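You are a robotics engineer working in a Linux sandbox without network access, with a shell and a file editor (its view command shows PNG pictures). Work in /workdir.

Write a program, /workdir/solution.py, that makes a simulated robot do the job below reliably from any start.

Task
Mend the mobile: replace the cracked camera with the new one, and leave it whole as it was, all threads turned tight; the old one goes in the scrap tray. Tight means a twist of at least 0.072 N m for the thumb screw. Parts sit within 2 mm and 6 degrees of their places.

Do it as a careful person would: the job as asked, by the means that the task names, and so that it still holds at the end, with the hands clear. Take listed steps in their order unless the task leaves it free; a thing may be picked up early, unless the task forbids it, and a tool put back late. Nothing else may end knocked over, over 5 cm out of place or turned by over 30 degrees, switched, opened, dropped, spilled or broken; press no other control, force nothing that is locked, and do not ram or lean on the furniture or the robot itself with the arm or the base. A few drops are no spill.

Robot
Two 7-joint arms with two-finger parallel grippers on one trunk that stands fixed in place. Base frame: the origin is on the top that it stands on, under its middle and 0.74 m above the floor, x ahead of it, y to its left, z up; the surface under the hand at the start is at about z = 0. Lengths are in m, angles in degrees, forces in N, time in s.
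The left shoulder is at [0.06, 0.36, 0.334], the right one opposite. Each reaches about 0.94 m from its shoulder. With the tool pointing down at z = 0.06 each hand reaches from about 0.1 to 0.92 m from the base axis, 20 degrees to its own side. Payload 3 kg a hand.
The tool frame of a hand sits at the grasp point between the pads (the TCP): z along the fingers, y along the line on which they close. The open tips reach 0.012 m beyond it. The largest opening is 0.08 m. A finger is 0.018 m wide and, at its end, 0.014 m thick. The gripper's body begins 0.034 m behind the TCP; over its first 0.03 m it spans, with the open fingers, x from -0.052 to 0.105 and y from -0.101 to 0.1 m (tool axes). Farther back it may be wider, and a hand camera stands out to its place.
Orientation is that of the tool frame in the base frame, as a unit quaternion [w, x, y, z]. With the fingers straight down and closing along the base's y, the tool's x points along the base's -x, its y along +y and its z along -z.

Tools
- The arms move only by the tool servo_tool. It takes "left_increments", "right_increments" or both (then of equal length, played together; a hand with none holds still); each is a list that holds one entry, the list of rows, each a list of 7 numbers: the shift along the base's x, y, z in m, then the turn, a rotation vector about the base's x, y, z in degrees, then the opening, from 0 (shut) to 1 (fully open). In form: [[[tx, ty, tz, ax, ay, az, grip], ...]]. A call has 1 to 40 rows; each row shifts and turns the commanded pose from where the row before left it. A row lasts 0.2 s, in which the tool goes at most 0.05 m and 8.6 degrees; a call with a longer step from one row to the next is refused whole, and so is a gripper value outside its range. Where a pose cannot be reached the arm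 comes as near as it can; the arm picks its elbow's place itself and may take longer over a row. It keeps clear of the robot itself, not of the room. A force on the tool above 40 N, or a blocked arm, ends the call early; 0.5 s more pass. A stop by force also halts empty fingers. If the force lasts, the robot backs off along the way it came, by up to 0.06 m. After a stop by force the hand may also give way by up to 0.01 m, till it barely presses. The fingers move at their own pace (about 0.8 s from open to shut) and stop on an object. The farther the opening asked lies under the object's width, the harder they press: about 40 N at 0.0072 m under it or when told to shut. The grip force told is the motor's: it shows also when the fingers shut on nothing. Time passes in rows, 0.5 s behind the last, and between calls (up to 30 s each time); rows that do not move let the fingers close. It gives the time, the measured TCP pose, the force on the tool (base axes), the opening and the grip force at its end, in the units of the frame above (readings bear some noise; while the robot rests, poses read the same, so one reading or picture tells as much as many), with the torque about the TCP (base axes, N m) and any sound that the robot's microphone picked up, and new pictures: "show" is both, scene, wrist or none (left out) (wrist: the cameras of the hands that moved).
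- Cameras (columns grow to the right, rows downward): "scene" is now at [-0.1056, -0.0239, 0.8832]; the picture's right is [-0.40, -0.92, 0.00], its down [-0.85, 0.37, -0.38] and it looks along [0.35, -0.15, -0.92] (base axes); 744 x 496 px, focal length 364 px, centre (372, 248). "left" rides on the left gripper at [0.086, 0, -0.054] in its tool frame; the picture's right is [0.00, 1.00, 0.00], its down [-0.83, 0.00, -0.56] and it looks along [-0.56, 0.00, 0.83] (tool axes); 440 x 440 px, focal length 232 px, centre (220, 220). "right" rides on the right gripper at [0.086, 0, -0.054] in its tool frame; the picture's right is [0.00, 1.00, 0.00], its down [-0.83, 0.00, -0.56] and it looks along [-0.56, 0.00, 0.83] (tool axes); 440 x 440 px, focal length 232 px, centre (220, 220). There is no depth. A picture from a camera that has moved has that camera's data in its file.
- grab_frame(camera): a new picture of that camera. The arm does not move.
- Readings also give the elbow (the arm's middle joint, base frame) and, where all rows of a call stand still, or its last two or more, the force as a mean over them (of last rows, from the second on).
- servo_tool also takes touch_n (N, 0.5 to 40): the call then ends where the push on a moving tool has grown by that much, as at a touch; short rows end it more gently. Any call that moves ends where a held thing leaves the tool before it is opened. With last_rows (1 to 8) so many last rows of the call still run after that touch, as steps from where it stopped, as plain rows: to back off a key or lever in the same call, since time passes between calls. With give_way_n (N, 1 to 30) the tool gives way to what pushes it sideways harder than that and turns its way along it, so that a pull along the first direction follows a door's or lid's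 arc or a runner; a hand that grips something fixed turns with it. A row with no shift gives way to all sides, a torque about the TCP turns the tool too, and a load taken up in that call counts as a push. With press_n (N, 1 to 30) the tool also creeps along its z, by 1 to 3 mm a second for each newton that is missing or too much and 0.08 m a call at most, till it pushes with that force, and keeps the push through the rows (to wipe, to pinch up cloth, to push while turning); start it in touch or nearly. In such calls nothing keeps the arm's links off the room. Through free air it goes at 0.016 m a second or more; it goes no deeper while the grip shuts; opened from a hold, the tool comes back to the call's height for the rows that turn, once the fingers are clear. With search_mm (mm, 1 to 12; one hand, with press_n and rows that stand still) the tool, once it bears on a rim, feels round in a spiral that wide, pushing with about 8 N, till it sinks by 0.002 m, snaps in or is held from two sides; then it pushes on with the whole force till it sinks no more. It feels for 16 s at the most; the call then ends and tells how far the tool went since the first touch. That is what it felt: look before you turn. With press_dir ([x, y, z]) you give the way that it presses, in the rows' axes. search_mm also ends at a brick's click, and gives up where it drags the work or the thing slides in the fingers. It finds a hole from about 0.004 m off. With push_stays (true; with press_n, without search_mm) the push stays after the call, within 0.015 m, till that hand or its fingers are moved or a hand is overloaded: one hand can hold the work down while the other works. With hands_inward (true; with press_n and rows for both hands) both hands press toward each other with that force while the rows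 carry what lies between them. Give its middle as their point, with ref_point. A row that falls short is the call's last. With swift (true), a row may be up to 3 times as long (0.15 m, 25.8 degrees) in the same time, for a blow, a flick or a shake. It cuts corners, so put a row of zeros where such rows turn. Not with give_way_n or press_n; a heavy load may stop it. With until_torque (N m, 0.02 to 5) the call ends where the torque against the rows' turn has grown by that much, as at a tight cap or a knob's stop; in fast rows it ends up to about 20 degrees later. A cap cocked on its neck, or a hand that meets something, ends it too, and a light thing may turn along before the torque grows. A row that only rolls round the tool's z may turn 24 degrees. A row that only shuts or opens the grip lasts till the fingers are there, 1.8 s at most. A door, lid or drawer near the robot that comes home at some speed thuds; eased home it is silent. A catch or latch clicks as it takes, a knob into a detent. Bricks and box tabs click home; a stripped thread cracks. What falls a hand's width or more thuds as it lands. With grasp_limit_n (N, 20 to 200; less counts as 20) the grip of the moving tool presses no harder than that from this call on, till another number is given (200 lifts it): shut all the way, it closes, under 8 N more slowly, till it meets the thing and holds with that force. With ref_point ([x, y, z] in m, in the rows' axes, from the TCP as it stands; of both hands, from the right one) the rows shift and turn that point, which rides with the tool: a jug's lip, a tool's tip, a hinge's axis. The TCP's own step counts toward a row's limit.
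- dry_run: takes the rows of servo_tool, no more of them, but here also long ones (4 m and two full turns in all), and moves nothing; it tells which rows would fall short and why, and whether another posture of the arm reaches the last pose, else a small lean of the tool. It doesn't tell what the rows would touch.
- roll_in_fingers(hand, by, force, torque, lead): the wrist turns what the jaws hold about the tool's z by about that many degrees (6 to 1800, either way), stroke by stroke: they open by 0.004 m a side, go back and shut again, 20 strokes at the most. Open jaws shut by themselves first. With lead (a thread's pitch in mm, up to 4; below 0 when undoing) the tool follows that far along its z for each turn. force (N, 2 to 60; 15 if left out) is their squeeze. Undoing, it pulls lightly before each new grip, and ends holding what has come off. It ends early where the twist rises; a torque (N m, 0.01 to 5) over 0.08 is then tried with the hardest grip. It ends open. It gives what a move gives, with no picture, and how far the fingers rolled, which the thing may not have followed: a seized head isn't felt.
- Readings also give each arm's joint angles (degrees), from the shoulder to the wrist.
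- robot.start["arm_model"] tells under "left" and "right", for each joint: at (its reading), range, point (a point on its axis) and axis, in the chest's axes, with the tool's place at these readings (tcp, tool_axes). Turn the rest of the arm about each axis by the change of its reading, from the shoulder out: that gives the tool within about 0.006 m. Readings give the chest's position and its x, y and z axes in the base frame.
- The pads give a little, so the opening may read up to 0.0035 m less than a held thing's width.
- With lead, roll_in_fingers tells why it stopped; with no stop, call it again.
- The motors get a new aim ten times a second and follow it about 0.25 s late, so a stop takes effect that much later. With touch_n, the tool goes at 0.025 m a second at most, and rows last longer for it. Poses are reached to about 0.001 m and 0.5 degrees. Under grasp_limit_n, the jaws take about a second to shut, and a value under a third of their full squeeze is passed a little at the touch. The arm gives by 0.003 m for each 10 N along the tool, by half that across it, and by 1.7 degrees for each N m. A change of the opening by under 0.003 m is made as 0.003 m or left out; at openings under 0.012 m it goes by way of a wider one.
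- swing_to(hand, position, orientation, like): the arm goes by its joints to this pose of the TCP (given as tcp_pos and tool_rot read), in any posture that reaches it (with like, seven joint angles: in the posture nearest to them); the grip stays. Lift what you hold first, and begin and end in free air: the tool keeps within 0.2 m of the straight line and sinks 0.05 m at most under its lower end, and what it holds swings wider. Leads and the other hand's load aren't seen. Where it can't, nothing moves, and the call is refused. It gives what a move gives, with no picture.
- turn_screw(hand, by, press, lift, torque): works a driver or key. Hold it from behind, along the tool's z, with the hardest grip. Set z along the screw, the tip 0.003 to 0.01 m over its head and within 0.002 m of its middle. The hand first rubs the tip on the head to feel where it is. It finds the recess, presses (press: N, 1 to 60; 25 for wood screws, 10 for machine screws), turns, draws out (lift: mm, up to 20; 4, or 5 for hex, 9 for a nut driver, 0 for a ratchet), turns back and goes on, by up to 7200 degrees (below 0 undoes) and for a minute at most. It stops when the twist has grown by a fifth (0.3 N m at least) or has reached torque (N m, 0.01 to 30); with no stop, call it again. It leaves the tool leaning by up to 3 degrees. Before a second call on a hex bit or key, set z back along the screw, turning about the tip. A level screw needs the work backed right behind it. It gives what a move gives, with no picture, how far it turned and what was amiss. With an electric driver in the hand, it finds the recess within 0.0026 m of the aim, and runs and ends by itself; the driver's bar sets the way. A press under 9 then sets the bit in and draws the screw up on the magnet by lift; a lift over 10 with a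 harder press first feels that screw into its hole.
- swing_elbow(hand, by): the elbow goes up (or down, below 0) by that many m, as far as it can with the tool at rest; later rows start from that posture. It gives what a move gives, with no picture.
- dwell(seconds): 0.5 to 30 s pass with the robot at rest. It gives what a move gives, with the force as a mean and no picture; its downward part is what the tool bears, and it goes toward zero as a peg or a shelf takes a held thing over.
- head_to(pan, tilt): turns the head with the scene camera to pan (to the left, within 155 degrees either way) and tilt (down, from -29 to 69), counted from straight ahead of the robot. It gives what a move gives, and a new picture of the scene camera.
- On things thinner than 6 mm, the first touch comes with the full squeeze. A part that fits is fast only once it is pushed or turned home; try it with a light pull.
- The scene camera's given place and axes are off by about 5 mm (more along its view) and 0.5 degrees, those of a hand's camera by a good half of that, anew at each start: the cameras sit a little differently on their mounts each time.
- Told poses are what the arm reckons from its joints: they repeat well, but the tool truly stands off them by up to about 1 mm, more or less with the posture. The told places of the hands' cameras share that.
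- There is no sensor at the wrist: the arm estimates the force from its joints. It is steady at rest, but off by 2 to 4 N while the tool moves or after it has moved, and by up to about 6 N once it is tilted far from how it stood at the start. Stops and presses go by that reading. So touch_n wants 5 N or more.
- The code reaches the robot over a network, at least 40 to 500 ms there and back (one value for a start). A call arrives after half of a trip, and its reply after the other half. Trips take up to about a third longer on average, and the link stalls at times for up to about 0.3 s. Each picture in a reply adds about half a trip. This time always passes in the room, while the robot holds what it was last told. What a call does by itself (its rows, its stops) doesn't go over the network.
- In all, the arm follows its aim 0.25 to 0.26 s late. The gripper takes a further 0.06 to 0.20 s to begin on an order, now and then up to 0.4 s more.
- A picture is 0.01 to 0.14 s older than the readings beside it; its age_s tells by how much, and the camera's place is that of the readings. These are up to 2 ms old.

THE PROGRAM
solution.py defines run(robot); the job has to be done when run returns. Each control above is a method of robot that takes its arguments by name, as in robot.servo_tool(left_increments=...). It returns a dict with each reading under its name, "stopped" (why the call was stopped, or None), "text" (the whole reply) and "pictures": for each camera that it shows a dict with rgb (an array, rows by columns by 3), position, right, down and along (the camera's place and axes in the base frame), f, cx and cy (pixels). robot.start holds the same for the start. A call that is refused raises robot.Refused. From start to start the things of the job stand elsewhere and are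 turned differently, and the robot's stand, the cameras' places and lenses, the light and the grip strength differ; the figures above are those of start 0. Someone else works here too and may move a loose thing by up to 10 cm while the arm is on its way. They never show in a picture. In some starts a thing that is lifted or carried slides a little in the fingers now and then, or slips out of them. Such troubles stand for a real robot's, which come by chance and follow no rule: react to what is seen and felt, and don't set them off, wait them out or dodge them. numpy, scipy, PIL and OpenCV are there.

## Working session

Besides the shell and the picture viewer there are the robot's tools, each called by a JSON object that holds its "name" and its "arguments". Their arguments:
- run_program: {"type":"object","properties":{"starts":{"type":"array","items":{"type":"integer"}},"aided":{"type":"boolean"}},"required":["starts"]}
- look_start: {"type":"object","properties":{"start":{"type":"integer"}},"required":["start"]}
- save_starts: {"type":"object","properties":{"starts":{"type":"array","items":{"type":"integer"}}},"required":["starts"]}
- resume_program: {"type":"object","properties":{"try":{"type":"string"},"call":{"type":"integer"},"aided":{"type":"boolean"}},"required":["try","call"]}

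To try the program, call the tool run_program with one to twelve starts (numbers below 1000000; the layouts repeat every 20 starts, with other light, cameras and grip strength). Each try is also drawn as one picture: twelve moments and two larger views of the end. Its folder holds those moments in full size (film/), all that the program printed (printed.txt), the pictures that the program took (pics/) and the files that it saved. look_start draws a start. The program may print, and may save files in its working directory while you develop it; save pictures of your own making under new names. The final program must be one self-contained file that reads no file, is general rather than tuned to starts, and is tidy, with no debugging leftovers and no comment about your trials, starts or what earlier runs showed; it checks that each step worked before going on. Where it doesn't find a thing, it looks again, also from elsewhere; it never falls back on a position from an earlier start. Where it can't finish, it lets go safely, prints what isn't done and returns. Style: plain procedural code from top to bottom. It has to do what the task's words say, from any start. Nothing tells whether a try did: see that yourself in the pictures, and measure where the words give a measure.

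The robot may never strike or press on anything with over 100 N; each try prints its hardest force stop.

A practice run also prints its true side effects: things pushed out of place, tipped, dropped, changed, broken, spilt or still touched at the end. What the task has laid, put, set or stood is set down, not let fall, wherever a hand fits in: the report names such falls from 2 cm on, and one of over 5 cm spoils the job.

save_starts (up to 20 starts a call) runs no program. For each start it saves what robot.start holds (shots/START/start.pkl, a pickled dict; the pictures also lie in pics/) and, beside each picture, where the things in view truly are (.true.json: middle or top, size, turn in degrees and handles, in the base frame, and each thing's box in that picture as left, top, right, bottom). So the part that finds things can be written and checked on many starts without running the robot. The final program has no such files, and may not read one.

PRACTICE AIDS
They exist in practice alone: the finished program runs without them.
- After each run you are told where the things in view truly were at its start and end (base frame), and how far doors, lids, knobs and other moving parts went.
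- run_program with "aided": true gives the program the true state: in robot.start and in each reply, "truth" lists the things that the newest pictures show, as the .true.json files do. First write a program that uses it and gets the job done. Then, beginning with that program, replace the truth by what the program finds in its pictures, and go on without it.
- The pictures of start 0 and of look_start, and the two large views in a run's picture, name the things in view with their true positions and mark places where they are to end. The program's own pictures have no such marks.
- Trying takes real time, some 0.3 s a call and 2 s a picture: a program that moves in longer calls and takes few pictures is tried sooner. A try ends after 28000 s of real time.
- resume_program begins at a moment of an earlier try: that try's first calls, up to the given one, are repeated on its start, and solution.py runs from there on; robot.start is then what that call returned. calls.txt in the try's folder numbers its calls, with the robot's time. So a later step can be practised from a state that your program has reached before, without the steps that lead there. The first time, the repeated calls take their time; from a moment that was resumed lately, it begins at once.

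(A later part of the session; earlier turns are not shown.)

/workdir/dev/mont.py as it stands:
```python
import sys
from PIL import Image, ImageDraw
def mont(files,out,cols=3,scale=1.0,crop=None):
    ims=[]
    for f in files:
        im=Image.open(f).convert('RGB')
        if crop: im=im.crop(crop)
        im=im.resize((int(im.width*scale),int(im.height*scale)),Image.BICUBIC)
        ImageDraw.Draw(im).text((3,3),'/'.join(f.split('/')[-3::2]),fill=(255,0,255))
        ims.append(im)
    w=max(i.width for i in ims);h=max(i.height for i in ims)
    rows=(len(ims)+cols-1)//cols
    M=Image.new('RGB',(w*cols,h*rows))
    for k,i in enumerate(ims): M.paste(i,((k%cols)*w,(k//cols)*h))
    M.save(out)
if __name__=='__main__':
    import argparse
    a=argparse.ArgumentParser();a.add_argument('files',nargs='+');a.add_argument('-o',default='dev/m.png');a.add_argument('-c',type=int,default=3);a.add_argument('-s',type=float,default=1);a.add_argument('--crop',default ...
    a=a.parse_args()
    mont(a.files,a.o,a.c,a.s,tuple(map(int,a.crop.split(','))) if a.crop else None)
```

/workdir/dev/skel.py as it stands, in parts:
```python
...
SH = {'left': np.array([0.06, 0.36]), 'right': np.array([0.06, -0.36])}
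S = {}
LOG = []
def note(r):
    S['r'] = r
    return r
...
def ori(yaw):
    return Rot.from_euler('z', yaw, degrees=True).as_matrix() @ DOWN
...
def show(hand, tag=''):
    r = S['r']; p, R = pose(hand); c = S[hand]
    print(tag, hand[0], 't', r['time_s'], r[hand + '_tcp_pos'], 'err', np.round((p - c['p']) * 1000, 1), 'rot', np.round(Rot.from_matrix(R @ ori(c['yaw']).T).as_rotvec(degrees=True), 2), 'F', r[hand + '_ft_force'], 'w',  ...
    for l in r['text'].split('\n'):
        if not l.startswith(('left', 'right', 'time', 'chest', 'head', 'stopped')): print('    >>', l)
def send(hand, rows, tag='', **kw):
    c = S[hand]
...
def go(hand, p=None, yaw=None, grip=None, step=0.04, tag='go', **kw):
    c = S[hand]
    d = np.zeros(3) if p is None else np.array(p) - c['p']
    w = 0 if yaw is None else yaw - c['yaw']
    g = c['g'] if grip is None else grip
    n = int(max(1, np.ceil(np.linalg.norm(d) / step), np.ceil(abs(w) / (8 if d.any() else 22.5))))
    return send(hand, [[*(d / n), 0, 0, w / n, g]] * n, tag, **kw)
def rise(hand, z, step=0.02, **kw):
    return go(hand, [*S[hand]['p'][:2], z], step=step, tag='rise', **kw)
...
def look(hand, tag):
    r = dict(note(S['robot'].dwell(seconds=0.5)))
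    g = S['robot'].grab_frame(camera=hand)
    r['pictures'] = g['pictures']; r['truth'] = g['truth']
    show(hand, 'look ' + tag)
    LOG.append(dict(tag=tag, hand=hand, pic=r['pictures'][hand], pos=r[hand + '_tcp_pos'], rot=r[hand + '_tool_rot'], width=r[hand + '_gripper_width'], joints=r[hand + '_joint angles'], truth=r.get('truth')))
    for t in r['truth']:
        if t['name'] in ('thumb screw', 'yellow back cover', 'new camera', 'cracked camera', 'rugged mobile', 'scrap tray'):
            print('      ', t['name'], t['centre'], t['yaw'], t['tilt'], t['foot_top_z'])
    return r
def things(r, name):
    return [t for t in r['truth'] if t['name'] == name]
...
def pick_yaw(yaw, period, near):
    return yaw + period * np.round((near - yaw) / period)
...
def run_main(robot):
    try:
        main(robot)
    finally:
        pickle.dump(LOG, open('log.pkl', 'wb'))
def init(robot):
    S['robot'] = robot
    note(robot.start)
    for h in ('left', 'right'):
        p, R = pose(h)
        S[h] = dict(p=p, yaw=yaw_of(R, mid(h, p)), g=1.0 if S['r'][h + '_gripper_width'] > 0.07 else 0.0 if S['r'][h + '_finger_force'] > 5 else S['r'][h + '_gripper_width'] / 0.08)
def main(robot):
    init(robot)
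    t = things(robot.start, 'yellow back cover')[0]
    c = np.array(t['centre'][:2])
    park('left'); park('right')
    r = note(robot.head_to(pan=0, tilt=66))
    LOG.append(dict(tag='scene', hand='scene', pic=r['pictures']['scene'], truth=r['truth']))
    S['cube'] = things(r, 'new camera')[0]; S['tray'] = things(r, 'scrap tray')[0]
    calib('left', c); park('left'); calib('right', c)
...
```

View /workdir/dev/m.png

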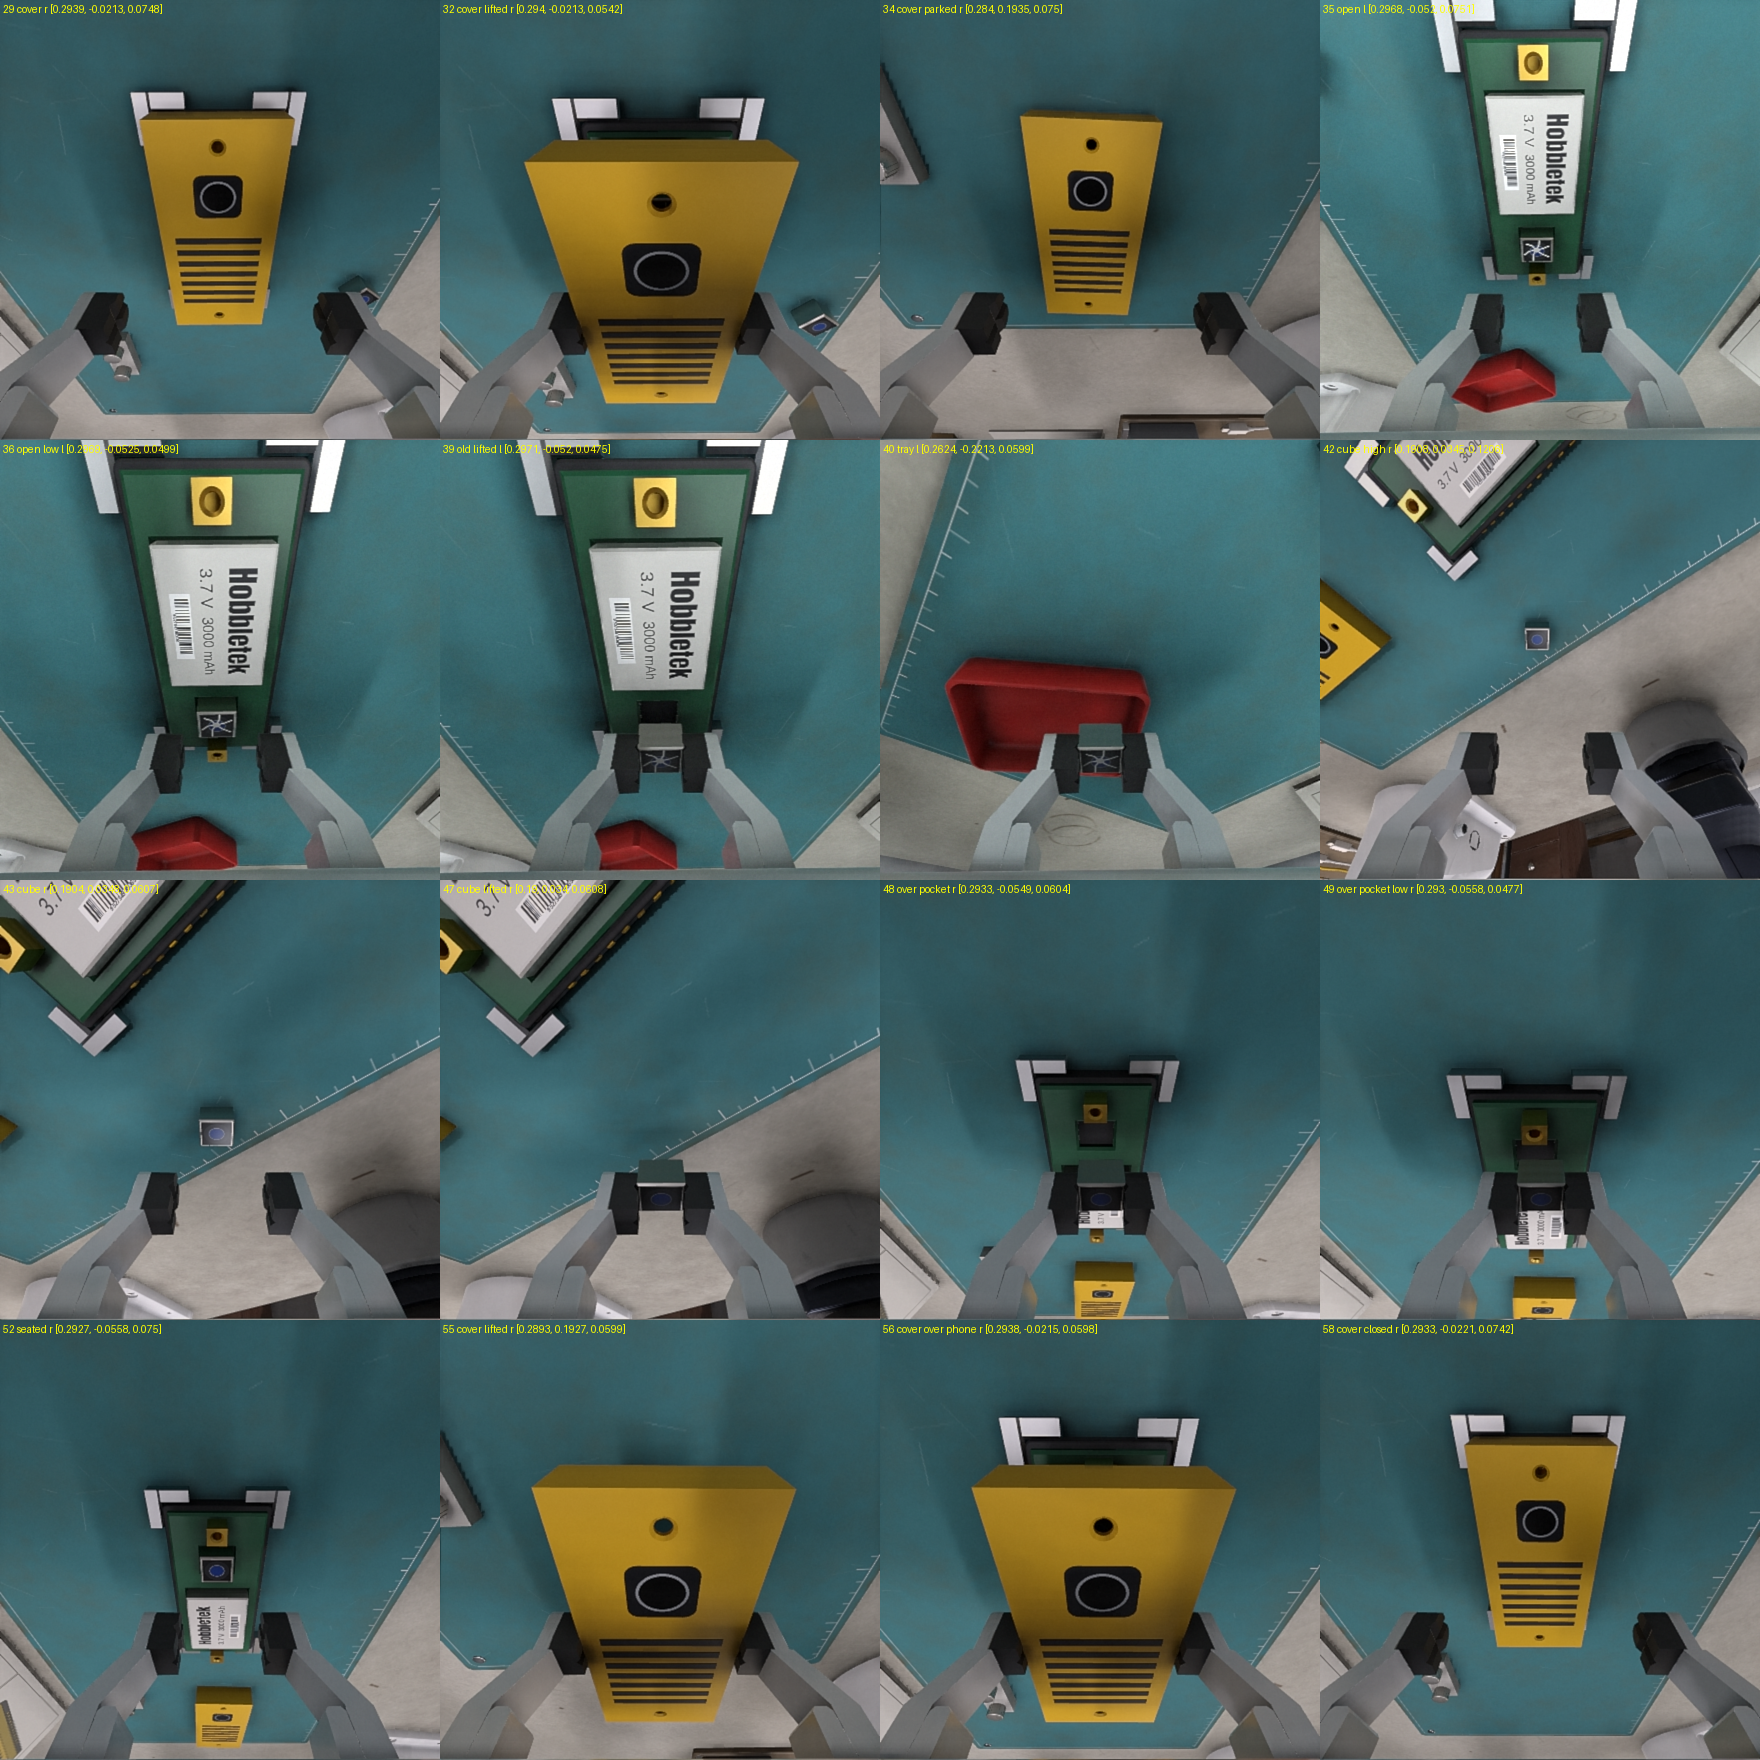

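```bash
cd /workdir && python3 - <<'E'
s=open('dev/skel.py').read()
s=s[:s.index("def main(robot):")]
s=s.replace("""    c = S[hand]
    r = note(S['robot'].servo_tool(""","""    c = S[hand]
    rows = np.array(rows, float); tot = np.cumsum(rows[:, :6], 0)
    tot = np.c_[np.round(tot[:, :3], 4), np.round(tot[:, 3:], 1)]
    rows[:, :6] = np.diff(np.r_[np.zeros((1, 6)), tot], axis=0)
    r = note(S['robot'].servo_tool(""")
s=s.replace("""    for t in r['truth']:
        if t['name'] in""","""    for t in r['truth'][:0]:
        if t['name'] in""")
s+='''
import time
def swing(hand, p, yaw):
    d = np.array(p[:2]) - SH[hand]; az = np.degrees(np.arctan2(d[1], d[0])); s = 1 if hand == 'right' else -1
    q = Rot.from_matrix(ori(yaw)).as_quat()
    r = note(S['robot'].swing_to(hand=hand, position=[float(v) for v in p], orientation=[float(v) for v in (q[3], *q[:3])], like=[s * az, -10, 0, 145, 0, 45, s * (az - yaw)]))
    S[hand].update(p=np.array(p, float), yaw=yaw); show(hand, 'swing')
def park(hand):
    rise(hand, max(S[hand]['p'][2], 0.16), 0.045)
    swing(hand, [0.45, 0.35 if hand == 'left' else -0.35, 0.36], 0)
def calib(hand, c):
    s = 1 if hand == 'right' else -1
    swing(hand, [c[0] + 0.03, c[1] + 0.1 * s, 0.25], 0)
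    look(hand, 'high')
    for y, z in ((0, 0.10), (90, 0.08), (180, 0.07), (250, 0.12)):
        go(hand, [*c, z], s * y, 1.0)
        look(hand, 'calib')
def dry(hand, p, yaw):
    c = S[hand]; d = np.array(p) - c['p']
    r = S['robot'].dry_run(**{hand + '_increments': [[[*map(float, d), 0, 0, float(yaw - c['yaw']), 1.0]]]})
    print('dry', hand, p, yaw, r['text'][:400])
def main(robot):
    t0 = time.time()
    init(robot)
    t = things(robot.start, 'yellow back cover')[0]
    c = np.array(t['centre'][:2])
    park('left'); park('right')
    r = note(robot.head_to(pan=0, tilt=66))
    LOG.append(dict(tag='scene', hand='scene', pic=r['pictures']['scene'], truth=r['truth']))
    S['cube'] = things(r, 'new camera')[0]; S['tray'] = things(r, 'scrap tray')[0]
    calib('left', c)
    go('left', [*c, 0.12], -150)
    ty = S['tray']['centre'][:2]
    for y in (-150, -90, -45):
        dry('left', [*ty, 0.026], y)
    go('left', [*ty, 0.09], -150); look('left', 'tray')
    park('left')
    calib('right', c)
    h = 'right'
    go(h, [*c, 0.12], 60)
    go(h, [*(c + [0.0955, 0.15]), 0.06], 0, 0.3); look(h, 'rest')
    q = np.array(S['cube']['centre'][:2])
    if q[1] < -0.05: park(h); h = 'left'; swing(h, [c[0], c[1], 0.2], -90)
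    else: rise(h, 0.1)
    s = 1 if h == 'right' else -1
    y = pick_yaw(S['cube']['yaw'], 90, s * (170 if q[0] < 0.22 else 90))
    go(h, [*q, 0.12], y, 0.45); r = look(h, 'cube high')
    t = things(r, 'new camera')[0]; q = np.array(t['centre'][:2]); y = pick_yaw(t['yaw'], 90, y)
    go(h, [*q, 0.05], y); r = look(h, 'cube')
    print('real time', time.time() - t0)
def run(robot):
    run_main(robot)
'''
open('dev/skel2.py','w').write(s)
E
cp dev/skel2.py solution.py
```

```text
(no output)
```

{"name": "run_program", "arguments": {"starts": [20,21,23,28,31,34], "aided": true}}

```text
start 20: the program ran to its end; ended at 70 s after 55 calls; force stops 0; side effects: none; picture: runs/014_start20/film.png
truly, at the start (base frame, m): new camera middle [0.192, 0.036, 0.013], turned -38.0 degrees; yellow back cover middle [0.295, -0.02, 0.023], turned -90.0 degrees; thumb screw middle [0.295, 0.036, 0.032], turned -90.0 degrees; thumb screw middle [0.295, -0.075, 0.032], turned -90.0 degrees; scrap top [0.253, -0.256, 0.01], turned 31.0 degrees; rugged mobile leaflet middle [0.58, -0.008, 0.133], turned -90.0 degrees; scrap tray middle [0.253, -0.256, 0.017], turned 31.0 degrees
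truly, at the end (base frame, m): new camera middle [0.192, 0.036, 0.013], turned -38.0 degrees; yellow back cover middle [0.295, -0.02, 0.023], turned -90.0 degrees; thumb screw middle [0.295, 0.036, 0.032], turned -90.0 degrees; scrap top [0.253, -0.256, 0.01], turned 31.0 degrees; rugged mobile middle [0.295, -0.02, 0.018], turned -90.0 degrees; teal work mat middle [0.31, -0.02, 0.008], turned -90.0 degrees; scrap tray middle [0.253, -0.256, 0.017], turned 31.0 degrees; rugged mobile leaflet middle [0.58, -0.008, 0.133], turned -90.0 degrees
2 -0.1 -0.4] rot [0. 0. 0.] F [0.7, 0.2, -0.4] w 0.08 0.1 J [52, 0, 7, 131, 0, 48, 59] 
go r t 40.0 [0.2948, -0.0205, 0.1003] err [-0.2 -0.5  0.3] rot [0.11 0.   0.  ] F [-0.9, 1.1, -0.3] w 0.08 0.0 J [49, 6, 6, 154, -2, 20, 56] 
look calib r t 41.1 [0.2948, -0.0205, 0.1001] err [-0.2 -0.5  0.1] rot [0. 0. 0.] F [-1.1, 0.7, -0.7] w 0.08 0.2 J [49, 6, 6, 154, -2, 20, 56] 
go r t 44.2 [0.2945, -0.0204, 0.08] err [-0.5 -0.4  0. ] rot [-0.08  0.08  0.16] F [0.1, 0.6, 0.0] w 0.08 0.0 J [41, 10, 12, 153, -7, 17, -30] 
look calib r t 45.2 [0.2948, -0.0196, 0.0799] err [-0.2  0.4 -0.1] rot [0.   0.16 0.  ] F [0.9, 0.3, -1.0] w 0.08 0.1 J [41, 10, 12, 153, -7, 17, -30] 
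go r t 48.3 [0.2952, -0.0199, 0.0696] err [ 0.2  0.1 -0.4] rot [-0.23  0.23  0.11] F [0.0, 0.8, -1.5] w 0.08 0.0 J [26, 14, 25, 152, -20, 17, -110] 
look calib r t 49.4 [0.2953, -0.0198, 0.0699] err [ 0.3  0.2 -0.1] rot [-0.23  0.23 -0.23] F [-0.2, 0.9, -1.3] w 0.08 0.1 J [26, 14, 25, 152, -20, 17, -110] 
go r t 51.8 [0.2948, -0.0199, 0.12] err [-0.2  0.1 -0. ] rot [-0.12 -0.23  0.37] F [1.3, 1.4, -1.4] w 0.08 0.1 J [7, 4, 47, 154, -7, 24, -190] 
look calib r t 52.9 [0.2948, -0.0198, 0.12] err [-0.2  0.2 -0. ] rot [-0.19 -0.13  0.21] F [1.2, 1.4, -1.4] w 0.08 0.1 J [7, 4, 47, 154, -7, 24, -189] 
go r t 58.4 [0.2951, -0.0203, 0.1201] err [ 0.1 -0.3  0.1] rot [ 0.16 -0.04 -0.25] F [-0.7, 1.5, -1.6] w 0.08 0.0 J [21, 3, 34, 154, -4, 23, -2] 
go r t 60.6 [0.3905, 0.1306, 0.0601] err [0.  0.6 0.1] rot [-0.34  0.   -0.11] F [-1.3, 2.0, -0.8] w 0.0241 0.0 J [42, 33, 14, 117, -15, 32, 66] 
look rest r t 61.6 [0.3903, 0.13, 0.06] err [-0.2  0.  -0. ] rot [-0.23 -0.23  0.11] F [-1.2, 1.0, -0.9] w 0.0241 0.0 J [42, 33, 14, 117, -15, 31, 66] 
rise r t 62.7 [0.3896, 0.1298, 0.0999] err [-0.9 -0.2 -0.1] rot [-0.11 -0.23  0.11] F [0.6, 1.5, -2.0] w 0.0241 0.1 J [40, 28, 16, 118, -13, 35, 65] 
go r t 66.9 [0.1919, 0.0353, 0.1202] err [-0.1 -0.7  0.2] rot [ 0.22 -0.07  0.19] F [0.2, 1.1, -0.3] w 0.036 0.0 J [14, 5, 56, 153, -11, 24, -63] 
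look cube high r t 68.0 [0.1921, 0.0355, 0.1199] err [ 0.1 -0.5 -0.1] rot [ 0.15  0.07 -0.03] F [0.2, 1.0, 0.2] w 0.036 0.2 J [14, 6, 55, 153, -11, 24, -63] 
go r t 69.1 [0.1921, 0.0361, 0.0498] err [ 0.1  0.1 -0.2] rot [ 0.15  0.07 -0.03] F [0.0, 0.9, -0.4] w 0.036 0.1 J [30, 21, 34, 149, -42, 17, -40] 
look cube r t 70.1 [0.1921, 0.0362, 0.0501] err [0.1 0.2 0.1] rot [ 0.15  0.07 -0.03] F [0.2, 0.8, -0.2] w 0.036 0.0 J [30, 21, 34, 149, -42, 17, -40] 
real time 143.6777195930481

start 21: the program crashed; ended at 6 s after 5 calls; force stops 0; side effects: none; picture: runs/014_start21/film.png
truly, at the start (base frame, m): new camera middle [0.162, -0.102, 0.013], turned -5.0 degrees; yellow back cover middle [0.295, 0.08, 0.023], turned -90.0 degrees; scrap top [0.254, -0.112, 0.01], turned -114.0 degrees; rugged mobile leaflet middle [0.578, 0.106, 0.133], turned -89.0 degrees; scrap tray middle [0.254, -0.112, 0.017], turned -114.0 degrees; teal work mat middle [0.31, 0.08, 0.008], turned -90.0 degrees; rugged mobile middle [0.295, 0.08, 0.018], turned -90.0 degrees
truly, at the end (base frame, m): new camera middle [0.162, -0.102, 0.013], turned -5.0 degrees; yellow back cover middle [0.295, 0.08, 0.023], turned -90.0 degrees; scrap top [0.254, -0.112, 0.01], turned -114.0 degrees; rugged mobile leaflet middle [0.578, 0.106, 0.133], turned -89.0 degrees
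rise l t 0.8 [0.5059, 0.3085, 0.3499] err [0.  0.1 0.1] rot [-0.    0.11 -0.  ] F [0.1, 0.0, 0.0] w 0.08 0.0 J [2, -18, 4, 135, 1, 63, 6] 
swing l t 2.1 [0.45, 0.3498, 0.3603] err [ 0.  -0.2  0.3] rot [-0.11  0.    0.11] F [0.4, 1.6, -0.8] w 0.08 0.1 J [1, -29, 1, 144, 0, 66, 1] 
rise r t 3.0 [0.5656, -0.1264, 0.3076] err [ 0.   0.  -0.1] rot [0. 0. 0.] F [0.6, 0.7, 0.1] w 0.08 0.1 J [20, 3, 5, 119, 0, 58, 25] 
swing r t 4.8 [0.4497, -0.3501, 0.3603] err [-0.3 -0.1  0.3] rot [-0.11 -0.11  0.11] F [-0.3, 0.0, 0.7] w 0.08 0.1 J [2, -29, 0, 144, 0, 66, 2] 
Traceback (most recent call last):
  File "solution.py", line 142, in run
    run_main(robot)
    ~~~~~~~~^^^^^^^
  File "solution.py", line 82, in run_main
    main(robot)
    ~~~~^^^^^^^
  File "solution.py", line 120, in main
    S['cube'] = things(r, 'new camera')[0]; S['tray'] = things(r, 'scrap tray')[0]
                                                        ~~~~~~~~~~~~~~~~~~~~~~~^^^
IndexError: list index out of range

start 23: the program ran to its end; ended at 78 s after 57 calls; force stops 0; side effects: none; picture: runs/014_start23/film.png
truly, at the start (base frame, m): new camera middle [0.294, -0.124, 0.013], turned 69.0 degrees; yellow back cover middle [0.345, -0.02, 0.023], turned -90.0 degrees; scrap top [0.216, -0.203, 0.01], turned 13.0 degrees; rugged mobile leaflet middle [0.64, -0.024, 0.133], turned -90.0 degrees; scrap tray middle [0.216, -0.203, 0.017], turned 13.0 degrees; teal work mat middle [0.36, -0.02, 0.008], turned -90.0 degrees; rugged mobile middle [0.345, -0.02, 0.018], turned -90.0 degrees
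truly, at the end (base frame, m): new camera middle [0.294, -0.124, 0.013], turned 69.0 degrees; yellow back cover middle [0.345, -0.02, 0.023], turned -90.0 degrees; thumb screw middle [0.345, -0.075, 0.032], turned -90.0 degrees; scrap top [0.216, -0.203, 0.01], turned 13.0 degrees; scrap tray middle [0.216, -0.203, 0.017], turned 13.0 degrees; teal work mat middle [0.36, -0.02, 0.008], turned -90.0 degrees; rugged mobile leaflet middle [0.64, -0.024, 0.133], turned -90.0 degrees
 -0.5] w 0.0799 0.1 J [50, 10, 0, 148, 0, 22, 50] 
go r t 48.0 [0.3449, -0.02, 0.0805] err [-0.1  0.   0.5] rot [-0.   -0.16  0.16] F [-0.1, -0.8, 0.0] w 0.0799 0.0 J [34, 14, 14, 148, -10, 19, -33] 
look calib r t 49.2 [0.3449, -0.0201, 0.0803] err [-0.1 -0.1  0.3] rot [0. 0. 0.] F [-0.6, -0.8, 0.2] w 0.0799 0.1 J [35, 14, 14, 148, -10, 19, -33] 
go r t 52.4 [0.3449, -0.0196, 0.0703] err [-0.1  0.4  0.3] rot [-0.23 -0.11  0.11] F [0.3, -0.6, -0.1] w 0.0799 0.2 J [19, 17, 27, 146, -24, 20, -112] 
look calib r t 53.5 [0.3449, -0.0196, 0.0704] err [-0.1  0.4  0.4] rot [-0.23 -0.11 -0.23] F [0.3, -0.7, -0.1] w 0.0799 0.1 J [19, 17, 27, 146, -24, 20, -112] 
go r t 56.1 [0.3451, -0.0201, 0.1201] err [ 0.1 -0.1  0.1] rot [-0.03 -0.16  0.21] F [0.4, -0.2, -2.2] w 0.0799 0.0 J [-4, 11, 51, 148, -19, 27, -187] 
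look calib r t 57.2 [0.3448, -0.02, 0.12] err [-0.2  0.  -0. ] rot [-0.09 -0.07  0.05] F [0.9, -0.8, -2.3] w 0.0799 0.0 J [-4, 11, 51, 148, -19, 27, -186] 
go r t 62.9 [0.3449, -0.02, 0.1197] err [-0.1  0.  -0.3] rot [ 0.    0.   -0.25] F [-0.1, -1.4, -0.9] w 0.0799 0.2 J [22, 7, 27, 148, -8, 25, -4] 
go r t 65.1 [0.4406, 0.1297, 0.0606] err [ 0.1 -0.3  0.6] rot [-0.23  0.11 -0.11] F [-0.2, -1.8, 0.0] w 0.0246 0.0 J [42, 36, 10, 110, -11, 34, 59] 
look rest r t 66.2 [0.4404, 0.1301, 0.0596] err [-0.1  0.1 -0.4] rot [-0.11  0.11  0.11] F [-0.1, -2.7, 0.9] w 0.0246 0.1 J [42, 36, 10, 110, -11, 34, 59] 
rise r t 67.7 [0.44, 0.1298, 0.1599] err [-0.5 -0.2 -0.1] rot [-0.11  0.    0.23] F [0.5, -0.9, -1.1] w 0.0246 0.1 J [40, 25, 12, 111, -8, 44, 57] 
swing r t 70.2 [0.4497, -0.3501, 0.3604] err [-0.3 -0.1  0.4] rot [-0.34 -0.11  0.23] F [1.0, -0.1, -1.6] w 0.0246 0.0 J [2, -29, 0, 144, 0, 66, 2] 
swing l t 73.2 [0.3453, -0.0198, 0.1994] err [ 0.3  0.2 -0.6] rot [-0.08 -0.08 -0.  ] F [1.9, 0.0, 0.3] w 0.0799 0.1 J [48, -1, 5, 141, 0, 39, -37] 
go l t 74.8 [0.294, -0.1243, 0.1201] err [ 0.  -0.3  0.1] rot [ 0.04 -0.25 -0.1 ] F [0.7, 0.8, 0.2] w 0.0362 0.0 J [58, 18, 6, 130, -4, 32, -44] 
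look cube high l t 75.9 [0.2941, -0.1239, 0.1202] err [0.1 0.1 0.2] rot [ 0.04 -0.25 -0.03] F [0.8, 1.1, 0.0] w 0.0362 0.0 J [58, 18, 6, 130, -4, 32, -44] 
go l t 77.1 [0.2943, -0.1241, 0.0498] err [ 0.3 -0.1 -0.2] rot [ 0.06 -0.09 -0.03] F [0.9, 1.0, 1.0] w 0.0362 0.2 J [59, 28, 5, 129, -6, 24, -42] 
look cube l t 78.2 [0.2941, -0.1238, 0.0499] err [ 0.1  0.2 -0.1] rot [ 0.04 -0.25 -0.03] F [1.0, 0.9, 0.9] w 0.0362 0.1 J [59, 28, 5, 129, -6, 24, -42] 
real time 169.88507914543152

start 28: the program ran to its end; ended at 78 s after 57 calls; force stops 0; side effects: none; picture: runs/014_start28/film.png
truly, at the start (base frame, m): new camera middle [0.304, -0.187, 0.013], turned -146.0 degrees; yellow back cover middle [0.345, 0.03, 0.023], turned -90.0 degrees; thumb screw middle [0.345, 0.086, 0.032], turned -90.0 degrees; scrap top [0.425, -0.19, 0.01], turned -90.0 degrees; rugged mobile leaflet middle [0.632, 0.037, 0.133], turned -91.0 degrees; teal work mat middle [0.36, 0.03, 0.008], turned -90.0 degrees; rugged mobile middle [0.345, 0.03, 0.018], turned -90.0 degrees; scrap tray middle [0.425, -0.19, 0.017], turned -90.0 degrees
truly, at the end (base frame, m): new camera middle [0.304, -0.187, 0.013], turned -146.0 degrees; yellow back cover middle [0.345, 0.03, 0.023], turned -90.0 degrees; thumb screw middle [0.345, -0.025, 0.032], turned -90.0 degrees; scrap top [0.425, -0.19, 0.01], turned -90.0 degrees; scrap tray middle [0.425, -0.19, 0.017], turned -90.0 degrees; rugged mobile middle [0.345, 0.03, 0.018], turned -90.0 degrees; teal work mat middle [0.36, 0.03, 0.008], turned -90.0 degrees; rugged mobile leaflet middle [0.632, 0.037, 0.133], turned -91.0 degrees
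 F [-0.6, 0.4, 1.3] w 0.0799 0.2 J [60, 14, -6, 140, 4, 25, 51] 
go r t 48.8 [0.3452, 0.0302, 0.0798] err [ 0.2  0.2 -0.2] rot [-0.08 -0.08 -0.16] F [-0.9, -0.7, 2.4] w 0.0799 0.0 J [45, 18, 8, 140, -6, 22, -31] 
look calib r t 49.9 [0.3452, 0.0302, 0.0798] err [ 0.2  0.2 -0.2] rot [-0.08 -0.08 -0.16] F [-0.9, -0.7, 2.4] w 0.0799 0.0 J [45, 18, 8, 140, -6, 22, -31] 
go r t 53.0 [0.3447, 0.0298, 0.0697] err [-0.3 -0.2 -0.3] rot [ 0.11 -0.11  0.23] F [-1.1, -0.5, 1.2] w 0.0799 0.1 J [28, 21, 23, 140, -22, 22, -111] 
look calib r t 54.1 [0.3449, 0.03, 0.0701] err [-0.1  0.   0.1] rot [ 0.11 -0.11  0.  ] F [-1.3, -0.4, 1.4] w 0.0799 0.0 J [28, 21, 23, 140, -22, 22, -111] 
go r t 56.6 [0.3446, 0.0296, 0.1204] err [-0.4 -0.4  0.4] rot [ 0.29 -0.22  0.21] F [-1.5, -1.2, 0.2] w 0.0799 0.1 J [7, 16, 44, 140, -23, 30, -180] 
look calib r t 57.7 [0.3446, 0.0297, 0.1203] err [-0.4 -0.3  0.3] rot [ 0.13 -0.19  0.05] F [-1.5, -1.2, 0.3] w 0.0799 0.2 J [7, 16, 44, 140, -23, 30, -180] 
go r t 63.2 [0.3446, 0.0299, 0.1205] err [-0.4 -0.1  0.5] rot [ 0.   0.  -0.1] F [-0.9, 0.6, 0.6] w 0.0799 0.1 J [36, 12, 17, 141, -7, 28, -1] 
go r t 65.4 [0.4397, 0.1802, 0.0594] err [-0.8  0.2 -0.6] rot [ 0.    0.34 -0.11] F [-2.3, -0.4, 1.1] w 0.0245 0.1 J [53, 41, 2, 100, -1, 38, 56] 
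look rest r t 66.5 [0.4397, 0.1799, 0.0601] err [-0.8 -0.1  0.1] rot [0.23 0.11 0.23] F [-2.3, -0.5, 1.2] w 0.0245 0.0 J [53, 41, 2, 101, -1, 38, 56] 
rise r t 67.8 [0.4403, 0.1795, 0.1595] err [-0.2 -0.5 -0.5] rot [0.11 0.11 0.23] F [-0.9, -0.1, 0.2] w 0.0245 0.0 J [53, 31, 2, 102, -1, 48, 55] 
swing r t 70.3 [0.4499, -0.3508, 0.3598] err [-0.1 -0.8 -0.2] rot [-0.11  0.    0.  ] F [-1.4, 0.6, 1.8] w 0.0245 0.0 J [2, -29, 0, 144, 0, 66, 2] 
swing l t 72.4 [0.3448, 0.0294, 0.1998] err [-0.2 -0.6 -0.2] rot [-0.16 -0.    0.16] F [1.1, 0.8, -0.6] w 0.0799 0.1 J [47, -7, 2, 148, 0, 38, -41] 
go l t 74.2 [0.3033, -0.1878, 0.1191] err [-0.7 -0.8 -0.9] rot [ 0.15 -0.21  0.21] F [0.6, 0.1, 1.0] w 0.0362 0.1 J [62, 26, 4, 116, -4, 38, 13] 
look cube high l t 75.2 [0.3035, -0.1874, 0.1193] err [-0.5 -0.4 -0.7] rot [-0.01 -0.26  0.05] F [0.6, 0.2, 0.7] w 0.0362 0.0 J [62, 26, 4, 117, -4, 37, 12] 
go l t 76.4 [0.3041, -0.1872, 0.0504] err [ 0.1 -0.2  0.4] rot [-0.01 -0.26  0.05] F [1.0, 0.0, 0.3] w 0.0362 0.0 J [62, 34, 4, 115, -5, 30, 13] 
look cube l t 77.5 [0.3041, -0.1875, 0.0501] err [ 0.1 -0.5  0.1] rot [-0.01 -0.26  0.05] F [0.8, -0.7, 0.9] w 0.0362 0.0 J [62, 35, 4, 115, -5, 30, 13] 
real time 158.57501745224

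start 31: the program ran to its end; ended at 70 s after 55 calls; force stops 0; side effects: none; picture: runs/014_start31/film.png
truly, at the start (base frame, m): new camera middle [0.24, 0.124, 0.013], turned 154.0 degrees; yellow back cover middle [0.295, 0.08, 0.023], turned -90.0 degrees; thumb screw middle [0.295, 0.136, 0.032], turned -90.0 degrees; thumb screw middle [0.295, 0.025, 0.032], turned -90.0 degrees; scrap top [0.261, -0.162, 0.01], turned 136.0 degrees; rugged mobile leaflet middle [0.582, 0.065, 0.133], turned -88.0 degrees; teal work mat middle [0.31, 0.08, 0.008], turned -90.0 degrees; rugged mobile middle [0.295, 0.08, 0.018], turned -90.0 degrees; scrap tray middle [0.261, -0.162, 0.017], turned 136.0 degrees
truly, at the end (base frame, m): new camera middle [0.24, 0.124, 0.013], turned 154.0 degrees; yellow back cover middle [0.295, 0.08, 0.023], turned -90.0 degrees; scrap top [0.261, -0.162, 0.01], turned 136.0 degrees; rugged mobile middle [0.295, 0.08, 0.018], turned -90.0 degrees; teal work mat middle [0.31, 0.08, 0.008], turned -90.0 degrees; scrap tray middle [0.261, -0.162, 0.017], turned 136.0 degrees; rugged mobile leaflet middle [0.582, 0.065, 0.133], turned -88.0 degrees
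1] F [-1.1, -1.1, 1.6] w 0.08 0.0 J [73, 14, -10, 113, 3, 53, 62] 
go r t 40.9 [0.2948, 0.0796, 0.0998] err [-0.2 -0.4 -0.2] rot [ 0.23 -0.11  0.11] F [-0.3, -1.3, -0.1] w 0.08 0.1 J [70, 16, -8, 138, 5, 26, 58] 
look calib r t 42.0 [0.2948, 0.08, 0.1003] err [-0.2  0.   0.3] rot [ 0.11 -0.11  0.11] F [-0.3, -1.2, -0.2] w 0.08 0.1 J [70, 16, -8, 138, 5, 26, 58] 
go r t 45.1 [0.295, 0.0797, 0.0798] err [ 0.  -0.3 -0.2] rot [0.   0.   0.08] F [0.5, -0.6, -0.4] w 0.08 0.1 J [54, 19, 7, 137, -6, 24, -24] 
look calib r t 46.2 [0.2948, 0.0799, 0.0798] err [-0.2 -0.1 -0.2] rot [ 0.    0.   -0.16] F [-0.4, -0.7, -1.5] w 0.08 0.0 J [54, 19, 7, 137, -6, 24, -24] 
go r t 49.4 [0.2954, 0.0804, 0.0695] err [ 0.4  0.4 -0.5] rot [-0.11  0.    0.11] F [-1.0, -1.0, 0.2] w 0.08 0.2 J [37, 23, 22, 136, -21, 24, -103] 
look calib r t 50.5 [0.2955, 0.0804, 0.0697] err [ 0.5  0.4 -0.3] rot [-0.11  0.   -0.11] F [-1.1, -0.8, 0.1] w 0.08 0.0 J [37, 23, 22, 136, -21, 24, -103] 
go r t 53.1 [0.2951, 0.0803, 0.1201] err [0.1 0.3 0.1] rot [-0.03 -0.16  0.05] F [-1.7, -1.7, -1.7] w 0.08 0.1 J [17, 18, 43, 137, -24, 32, -171] 
look calib r t 54.2 [0.2951, 0.0803, 0.1198] err [ 0.1  0.3 -0.2] rot [-0.09 -0.07 -0.2 ] F [-1.4, -1.6, -1.9] w 0.08 0.0 J [17, 18, 43, 137, -24, 32, -171] 
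go r t 59.7 [0.2946, 0.0802, 0.12] err [-0.4  0.2 -0. ] rot [ 0.24  0.27 -0.41] F [-0.8, -0.6, 0.1] w 0.08 0.0 J [47, 14, 14, 138, -6, 29, 7] 
go r t 62.0 [0.3903, 0.23, 0.0597] err [-0.2  0.  -0.3] rot [-0.11  0.11 -0.34] F [-0.6, -1.9, 1.1] w 0.0244 0.1 J [61, 44, -1, 96, 1, 40, 60] 
look rest r t 63.0 [0.3903, 0.2301, 0.0596] err [-0.2  0.1 -0.4] rot [ 0.    0.   -0.11] F [-0.1, -1.8, 0.1] w 0.0244 0.0 J [61, 43, -1, 96, 1, 40, 60] 
rise r t 64.4 [0.3909, 0.2296, 0.1006] err [ 0.4 -0.4  0.6] rot [ 0.    0.   -0.11] F [-0.6, -0.1, -1.2] w 0.0244 0.0 J [61, 39, -1, 97, 1, 44, 60] 
go r t 66.6 [0.24, 0.124, 0.12] err [ 0.  0. -0.] rot [ 0.28 -0.23  0.27] F [-0.5, -1.7, -2.6] w 0.0364 0.2 J [55, 16, 14, 134, -8, 30, 11] 
look cube high r t 67.7 [0.2401, 0.1241, 0.1198] err [ 0.1  0.1 -0.2] rot [ 0.22 -0.13  0.11] F [-0.5, -1.6, -2.7] w 0.0364 0.1 J [55, 16, 14, 134, -8, 30, 11] 
go r t 68.8 [0.2399, 0.1236, 0.0496] err [-0.1 -0.4 -0.4] rot [-0.1  -0.06  0.01] F [-1.2, -1.1, -0.7] w 0.0364 0.1 J [57, 26, 11, 133, -13, 22, 15] 
look cube r t 69.9 [0.2399, 0.1236, 0.0497] err [-0.1 -0.4 -0.3] rot [-0.04 -0.16  0.01] F [-1.1, -0.8, -0.8] w 0.0364 0.1 J [57, 26, 11, 133, -13, 22, 15] 
real time 154.00946617126465

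start 34: the program crashed; ended at 7 s after 5 calls; force stops 0; side effects: none; picture: runs/014_start34/film.png
truly, at the start (base frame, m): new camera middle [0.175, -0.141, 0.013], turned -33.0 degrees; yellow back cover middle [0.295, 0.03, 0.023], turned -90.0 degrees; thumb screw middle [0.295, 0.086, 0.032], turned -90.0 degrees; thumb screw middle [0.295, -0.025, 0.032], turned -90.0 degrees; scrap top [0.259, -0.134, 0.01], turned 74.0 degrees; rugged mobile leaflet middle [0.573, 0.042, 0.133], turned -90.0 degrees; teal work mat middle [0.31, 0.03, 0.008], turned -90.0 degrees; rugged mobile middle [0.295, 0.03, 0.018], turned -90.0 degrees
truly, at the end (base frame, m): new camera middle [0.175, -0.141, 0.013], turned -33.0 degrees; yellow back cover middle [0.295, 0.03, 0.023], turned -90.0 degrees; thumb screw middle [0.295, 0.086, 0.032], turned -90.0 degrees; thumb screw middle [0.295, -0.025, 0.032], turned -90.0 degrees; scrap top [0.259, -0.134, 0.01], turned 74.0 degrees; rugged mobile leaflet middle [0.573, 0.042, 0.133], turned -90.0 degrees
rise l t 0.8 [0.5595, 0.1945, 0.2586] err [-0.2  0.  -0.1] rot [0.   0.11 0.  ] F [0.0, 0.3, 0.0] w 0.08 0.0 J [14, 2, 5, 128, 0, 50, 18] 
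swing l t 2.6 [0.4498, 0.35, 0.3602] err [-0.2  0.   0.2] rot [ 0.11  0.   -0.23] F [-1.8, -1.8, -3.0] w 0.08 0.1 J [2, -29, 0, 144, 0, 66, 1] 
rise r t 3.4 [0.6166, -0.2424, 0.2699] err [ 0.  -0.2  0. ] rot [0. 0. 0.] F [-0.4, -0.7, -0.5] w 0.08 0.1 J [6, 7, 6, 119, -1, 54, 13] 
swing r t 5.5 [0.4496, -0.35, 0.3595] err [-0.4  0.  -0.5] rot [0.11 0.   0.11] F [-0.1, -1.5, -0.8] w 0.08 0.0 J [0, -29, 1, 144, 1, 66, 1] 
Traceback (most recent call last):
  File "solution.py", line 142, in run
    run_main(robot)
    ~~~~~~~~^^^^^^^
  File "solution.py", line 82, in run_main
    main(robot)
    ~~~~^^^^^^^
  File "solution.py", line 120, in main
    S['cube'] = things(r, 'new camera')[0]; S['tray'] = things(r, 'scrap tray')[0]
                                                        ~~~~~~~~~~~~~~~~~~~~~~~^^^
IndexError: list index out of range
```

```bash
cd /workdir && grep -h -A1 -E '^dry|look tray' runs/014_start{20,23,28,31}/printed.txt | cut -c1-330 | grep -v '^--' | grep -v '^rise'; python3 dev/mont.py runs/014_start2[0138]/pics/005_scene.png runs/014_start3[14]/pics/005_scene.png -c 2 -s 1
```

```text
dry left [0.253, -0.256, 0.026] -150 every row is in reach
dry left [0.253, -0.256, 0.026] -90 every row is in reach
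dry left [0.253, -0.256, 0.026] -45 every row is in reach
go l t 30.0 [0.2529, -0.2564, 0.0897] err [-0.1 -0.4 -0.3] rot [ 0.19  0.17 -0.09] F [-0.5, 1.5, 0.4] w 0.08 0.1 J [46, 40, 29, 104, -27, 43, -61] 
look tray l t 31.1 [0.253, -0.2559, 0.0899] err [ 0.   0.1 -0.1] rot [-0.03  0.11 -0.2 ] F [-0.5, 1.3, 0.0] w 0.08 0.0 J [46, 40, 29, 104, -27, 43, -61] 
dry left [0.216, -0.203, 0.026] -150 every row is in reach
dry left [0.216, -0.203, 0.026] -90 every row is in reach
dry left [0.216, -0.203, 0.026] -45 every row is in reach
go l t 33.7 [0.2153, -0.2037, 0.09] err [-0.7 -0.7 -0. ] rot [-0.11 -0.03  0.02] F [1.4, 2.4, -0.4] w 0.0799 0.0 J [49, 31, 25, 119, -22, 35, -61] 
look tray l t 34.8 [0.2163, -0.2037, 0.0897] err [ 0.3 -0.7 -0.3] rot [0.   0.   0.02] F [1.2, 2.3, -0.2] w 0.0799 0.1 J [49, 31, 25, 119, -22, 35, -61] 
dry left [0.425, -0.19, 0.026] -150 every row is in reach
dry left [0.425, -0.19, 0.026] -90 every row is in reach
dry left [0.425, -0.19, 0.026] -45 every row is in reach
go l t 32.8 [0.4253, -0.1897, 0.0897] err [ 0.3  0.3 -0.3] rot [ 0.05  0.25 -0.2 ] F [-0.6, 0.9, -0.8] w 0.0799 0.0 J [30, 42, 29, 100, -28, 45, -77] 
look tray l t 33.8 [0.4254, -0.1895, 0.0899] err [ 0.4  0.5 -0.1] rot [-0.06  0.22 -0.2 ] F [-0.4, 0.8, -0.8] w 0.0799 0.2 J [30, 42, 29, 100, -28, 45, -77] 
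dry left [0.261, -0.162, 0.026] -150 every row is in reach
dry left [0.261, -0.162, 0.026] -90 every row is in reach
dry left [0.261, -0.162, 0.026] -45 every row is in reach
go l t 30.1 [0.2606, -0.1619, 0.0896] err [-0.4  0.1 -0.4] rot [ 0.25 -0.05 -0.09] F [-0.9, 1.3, 0.1] w 0.08 0.0 J [40, 28, 28, 124, -24, 33, -65] 
look tray l t 31.2 [0.2607, -0.1618, 0.0896] err [-0.3  0.2 -0.4] rot [ 0.03 -0.11 -0.09] F [-0.7, 1.2, 0.0] w 0.08 0.0 J [40, 28, 28, 124, -24, 33, -65] 
```

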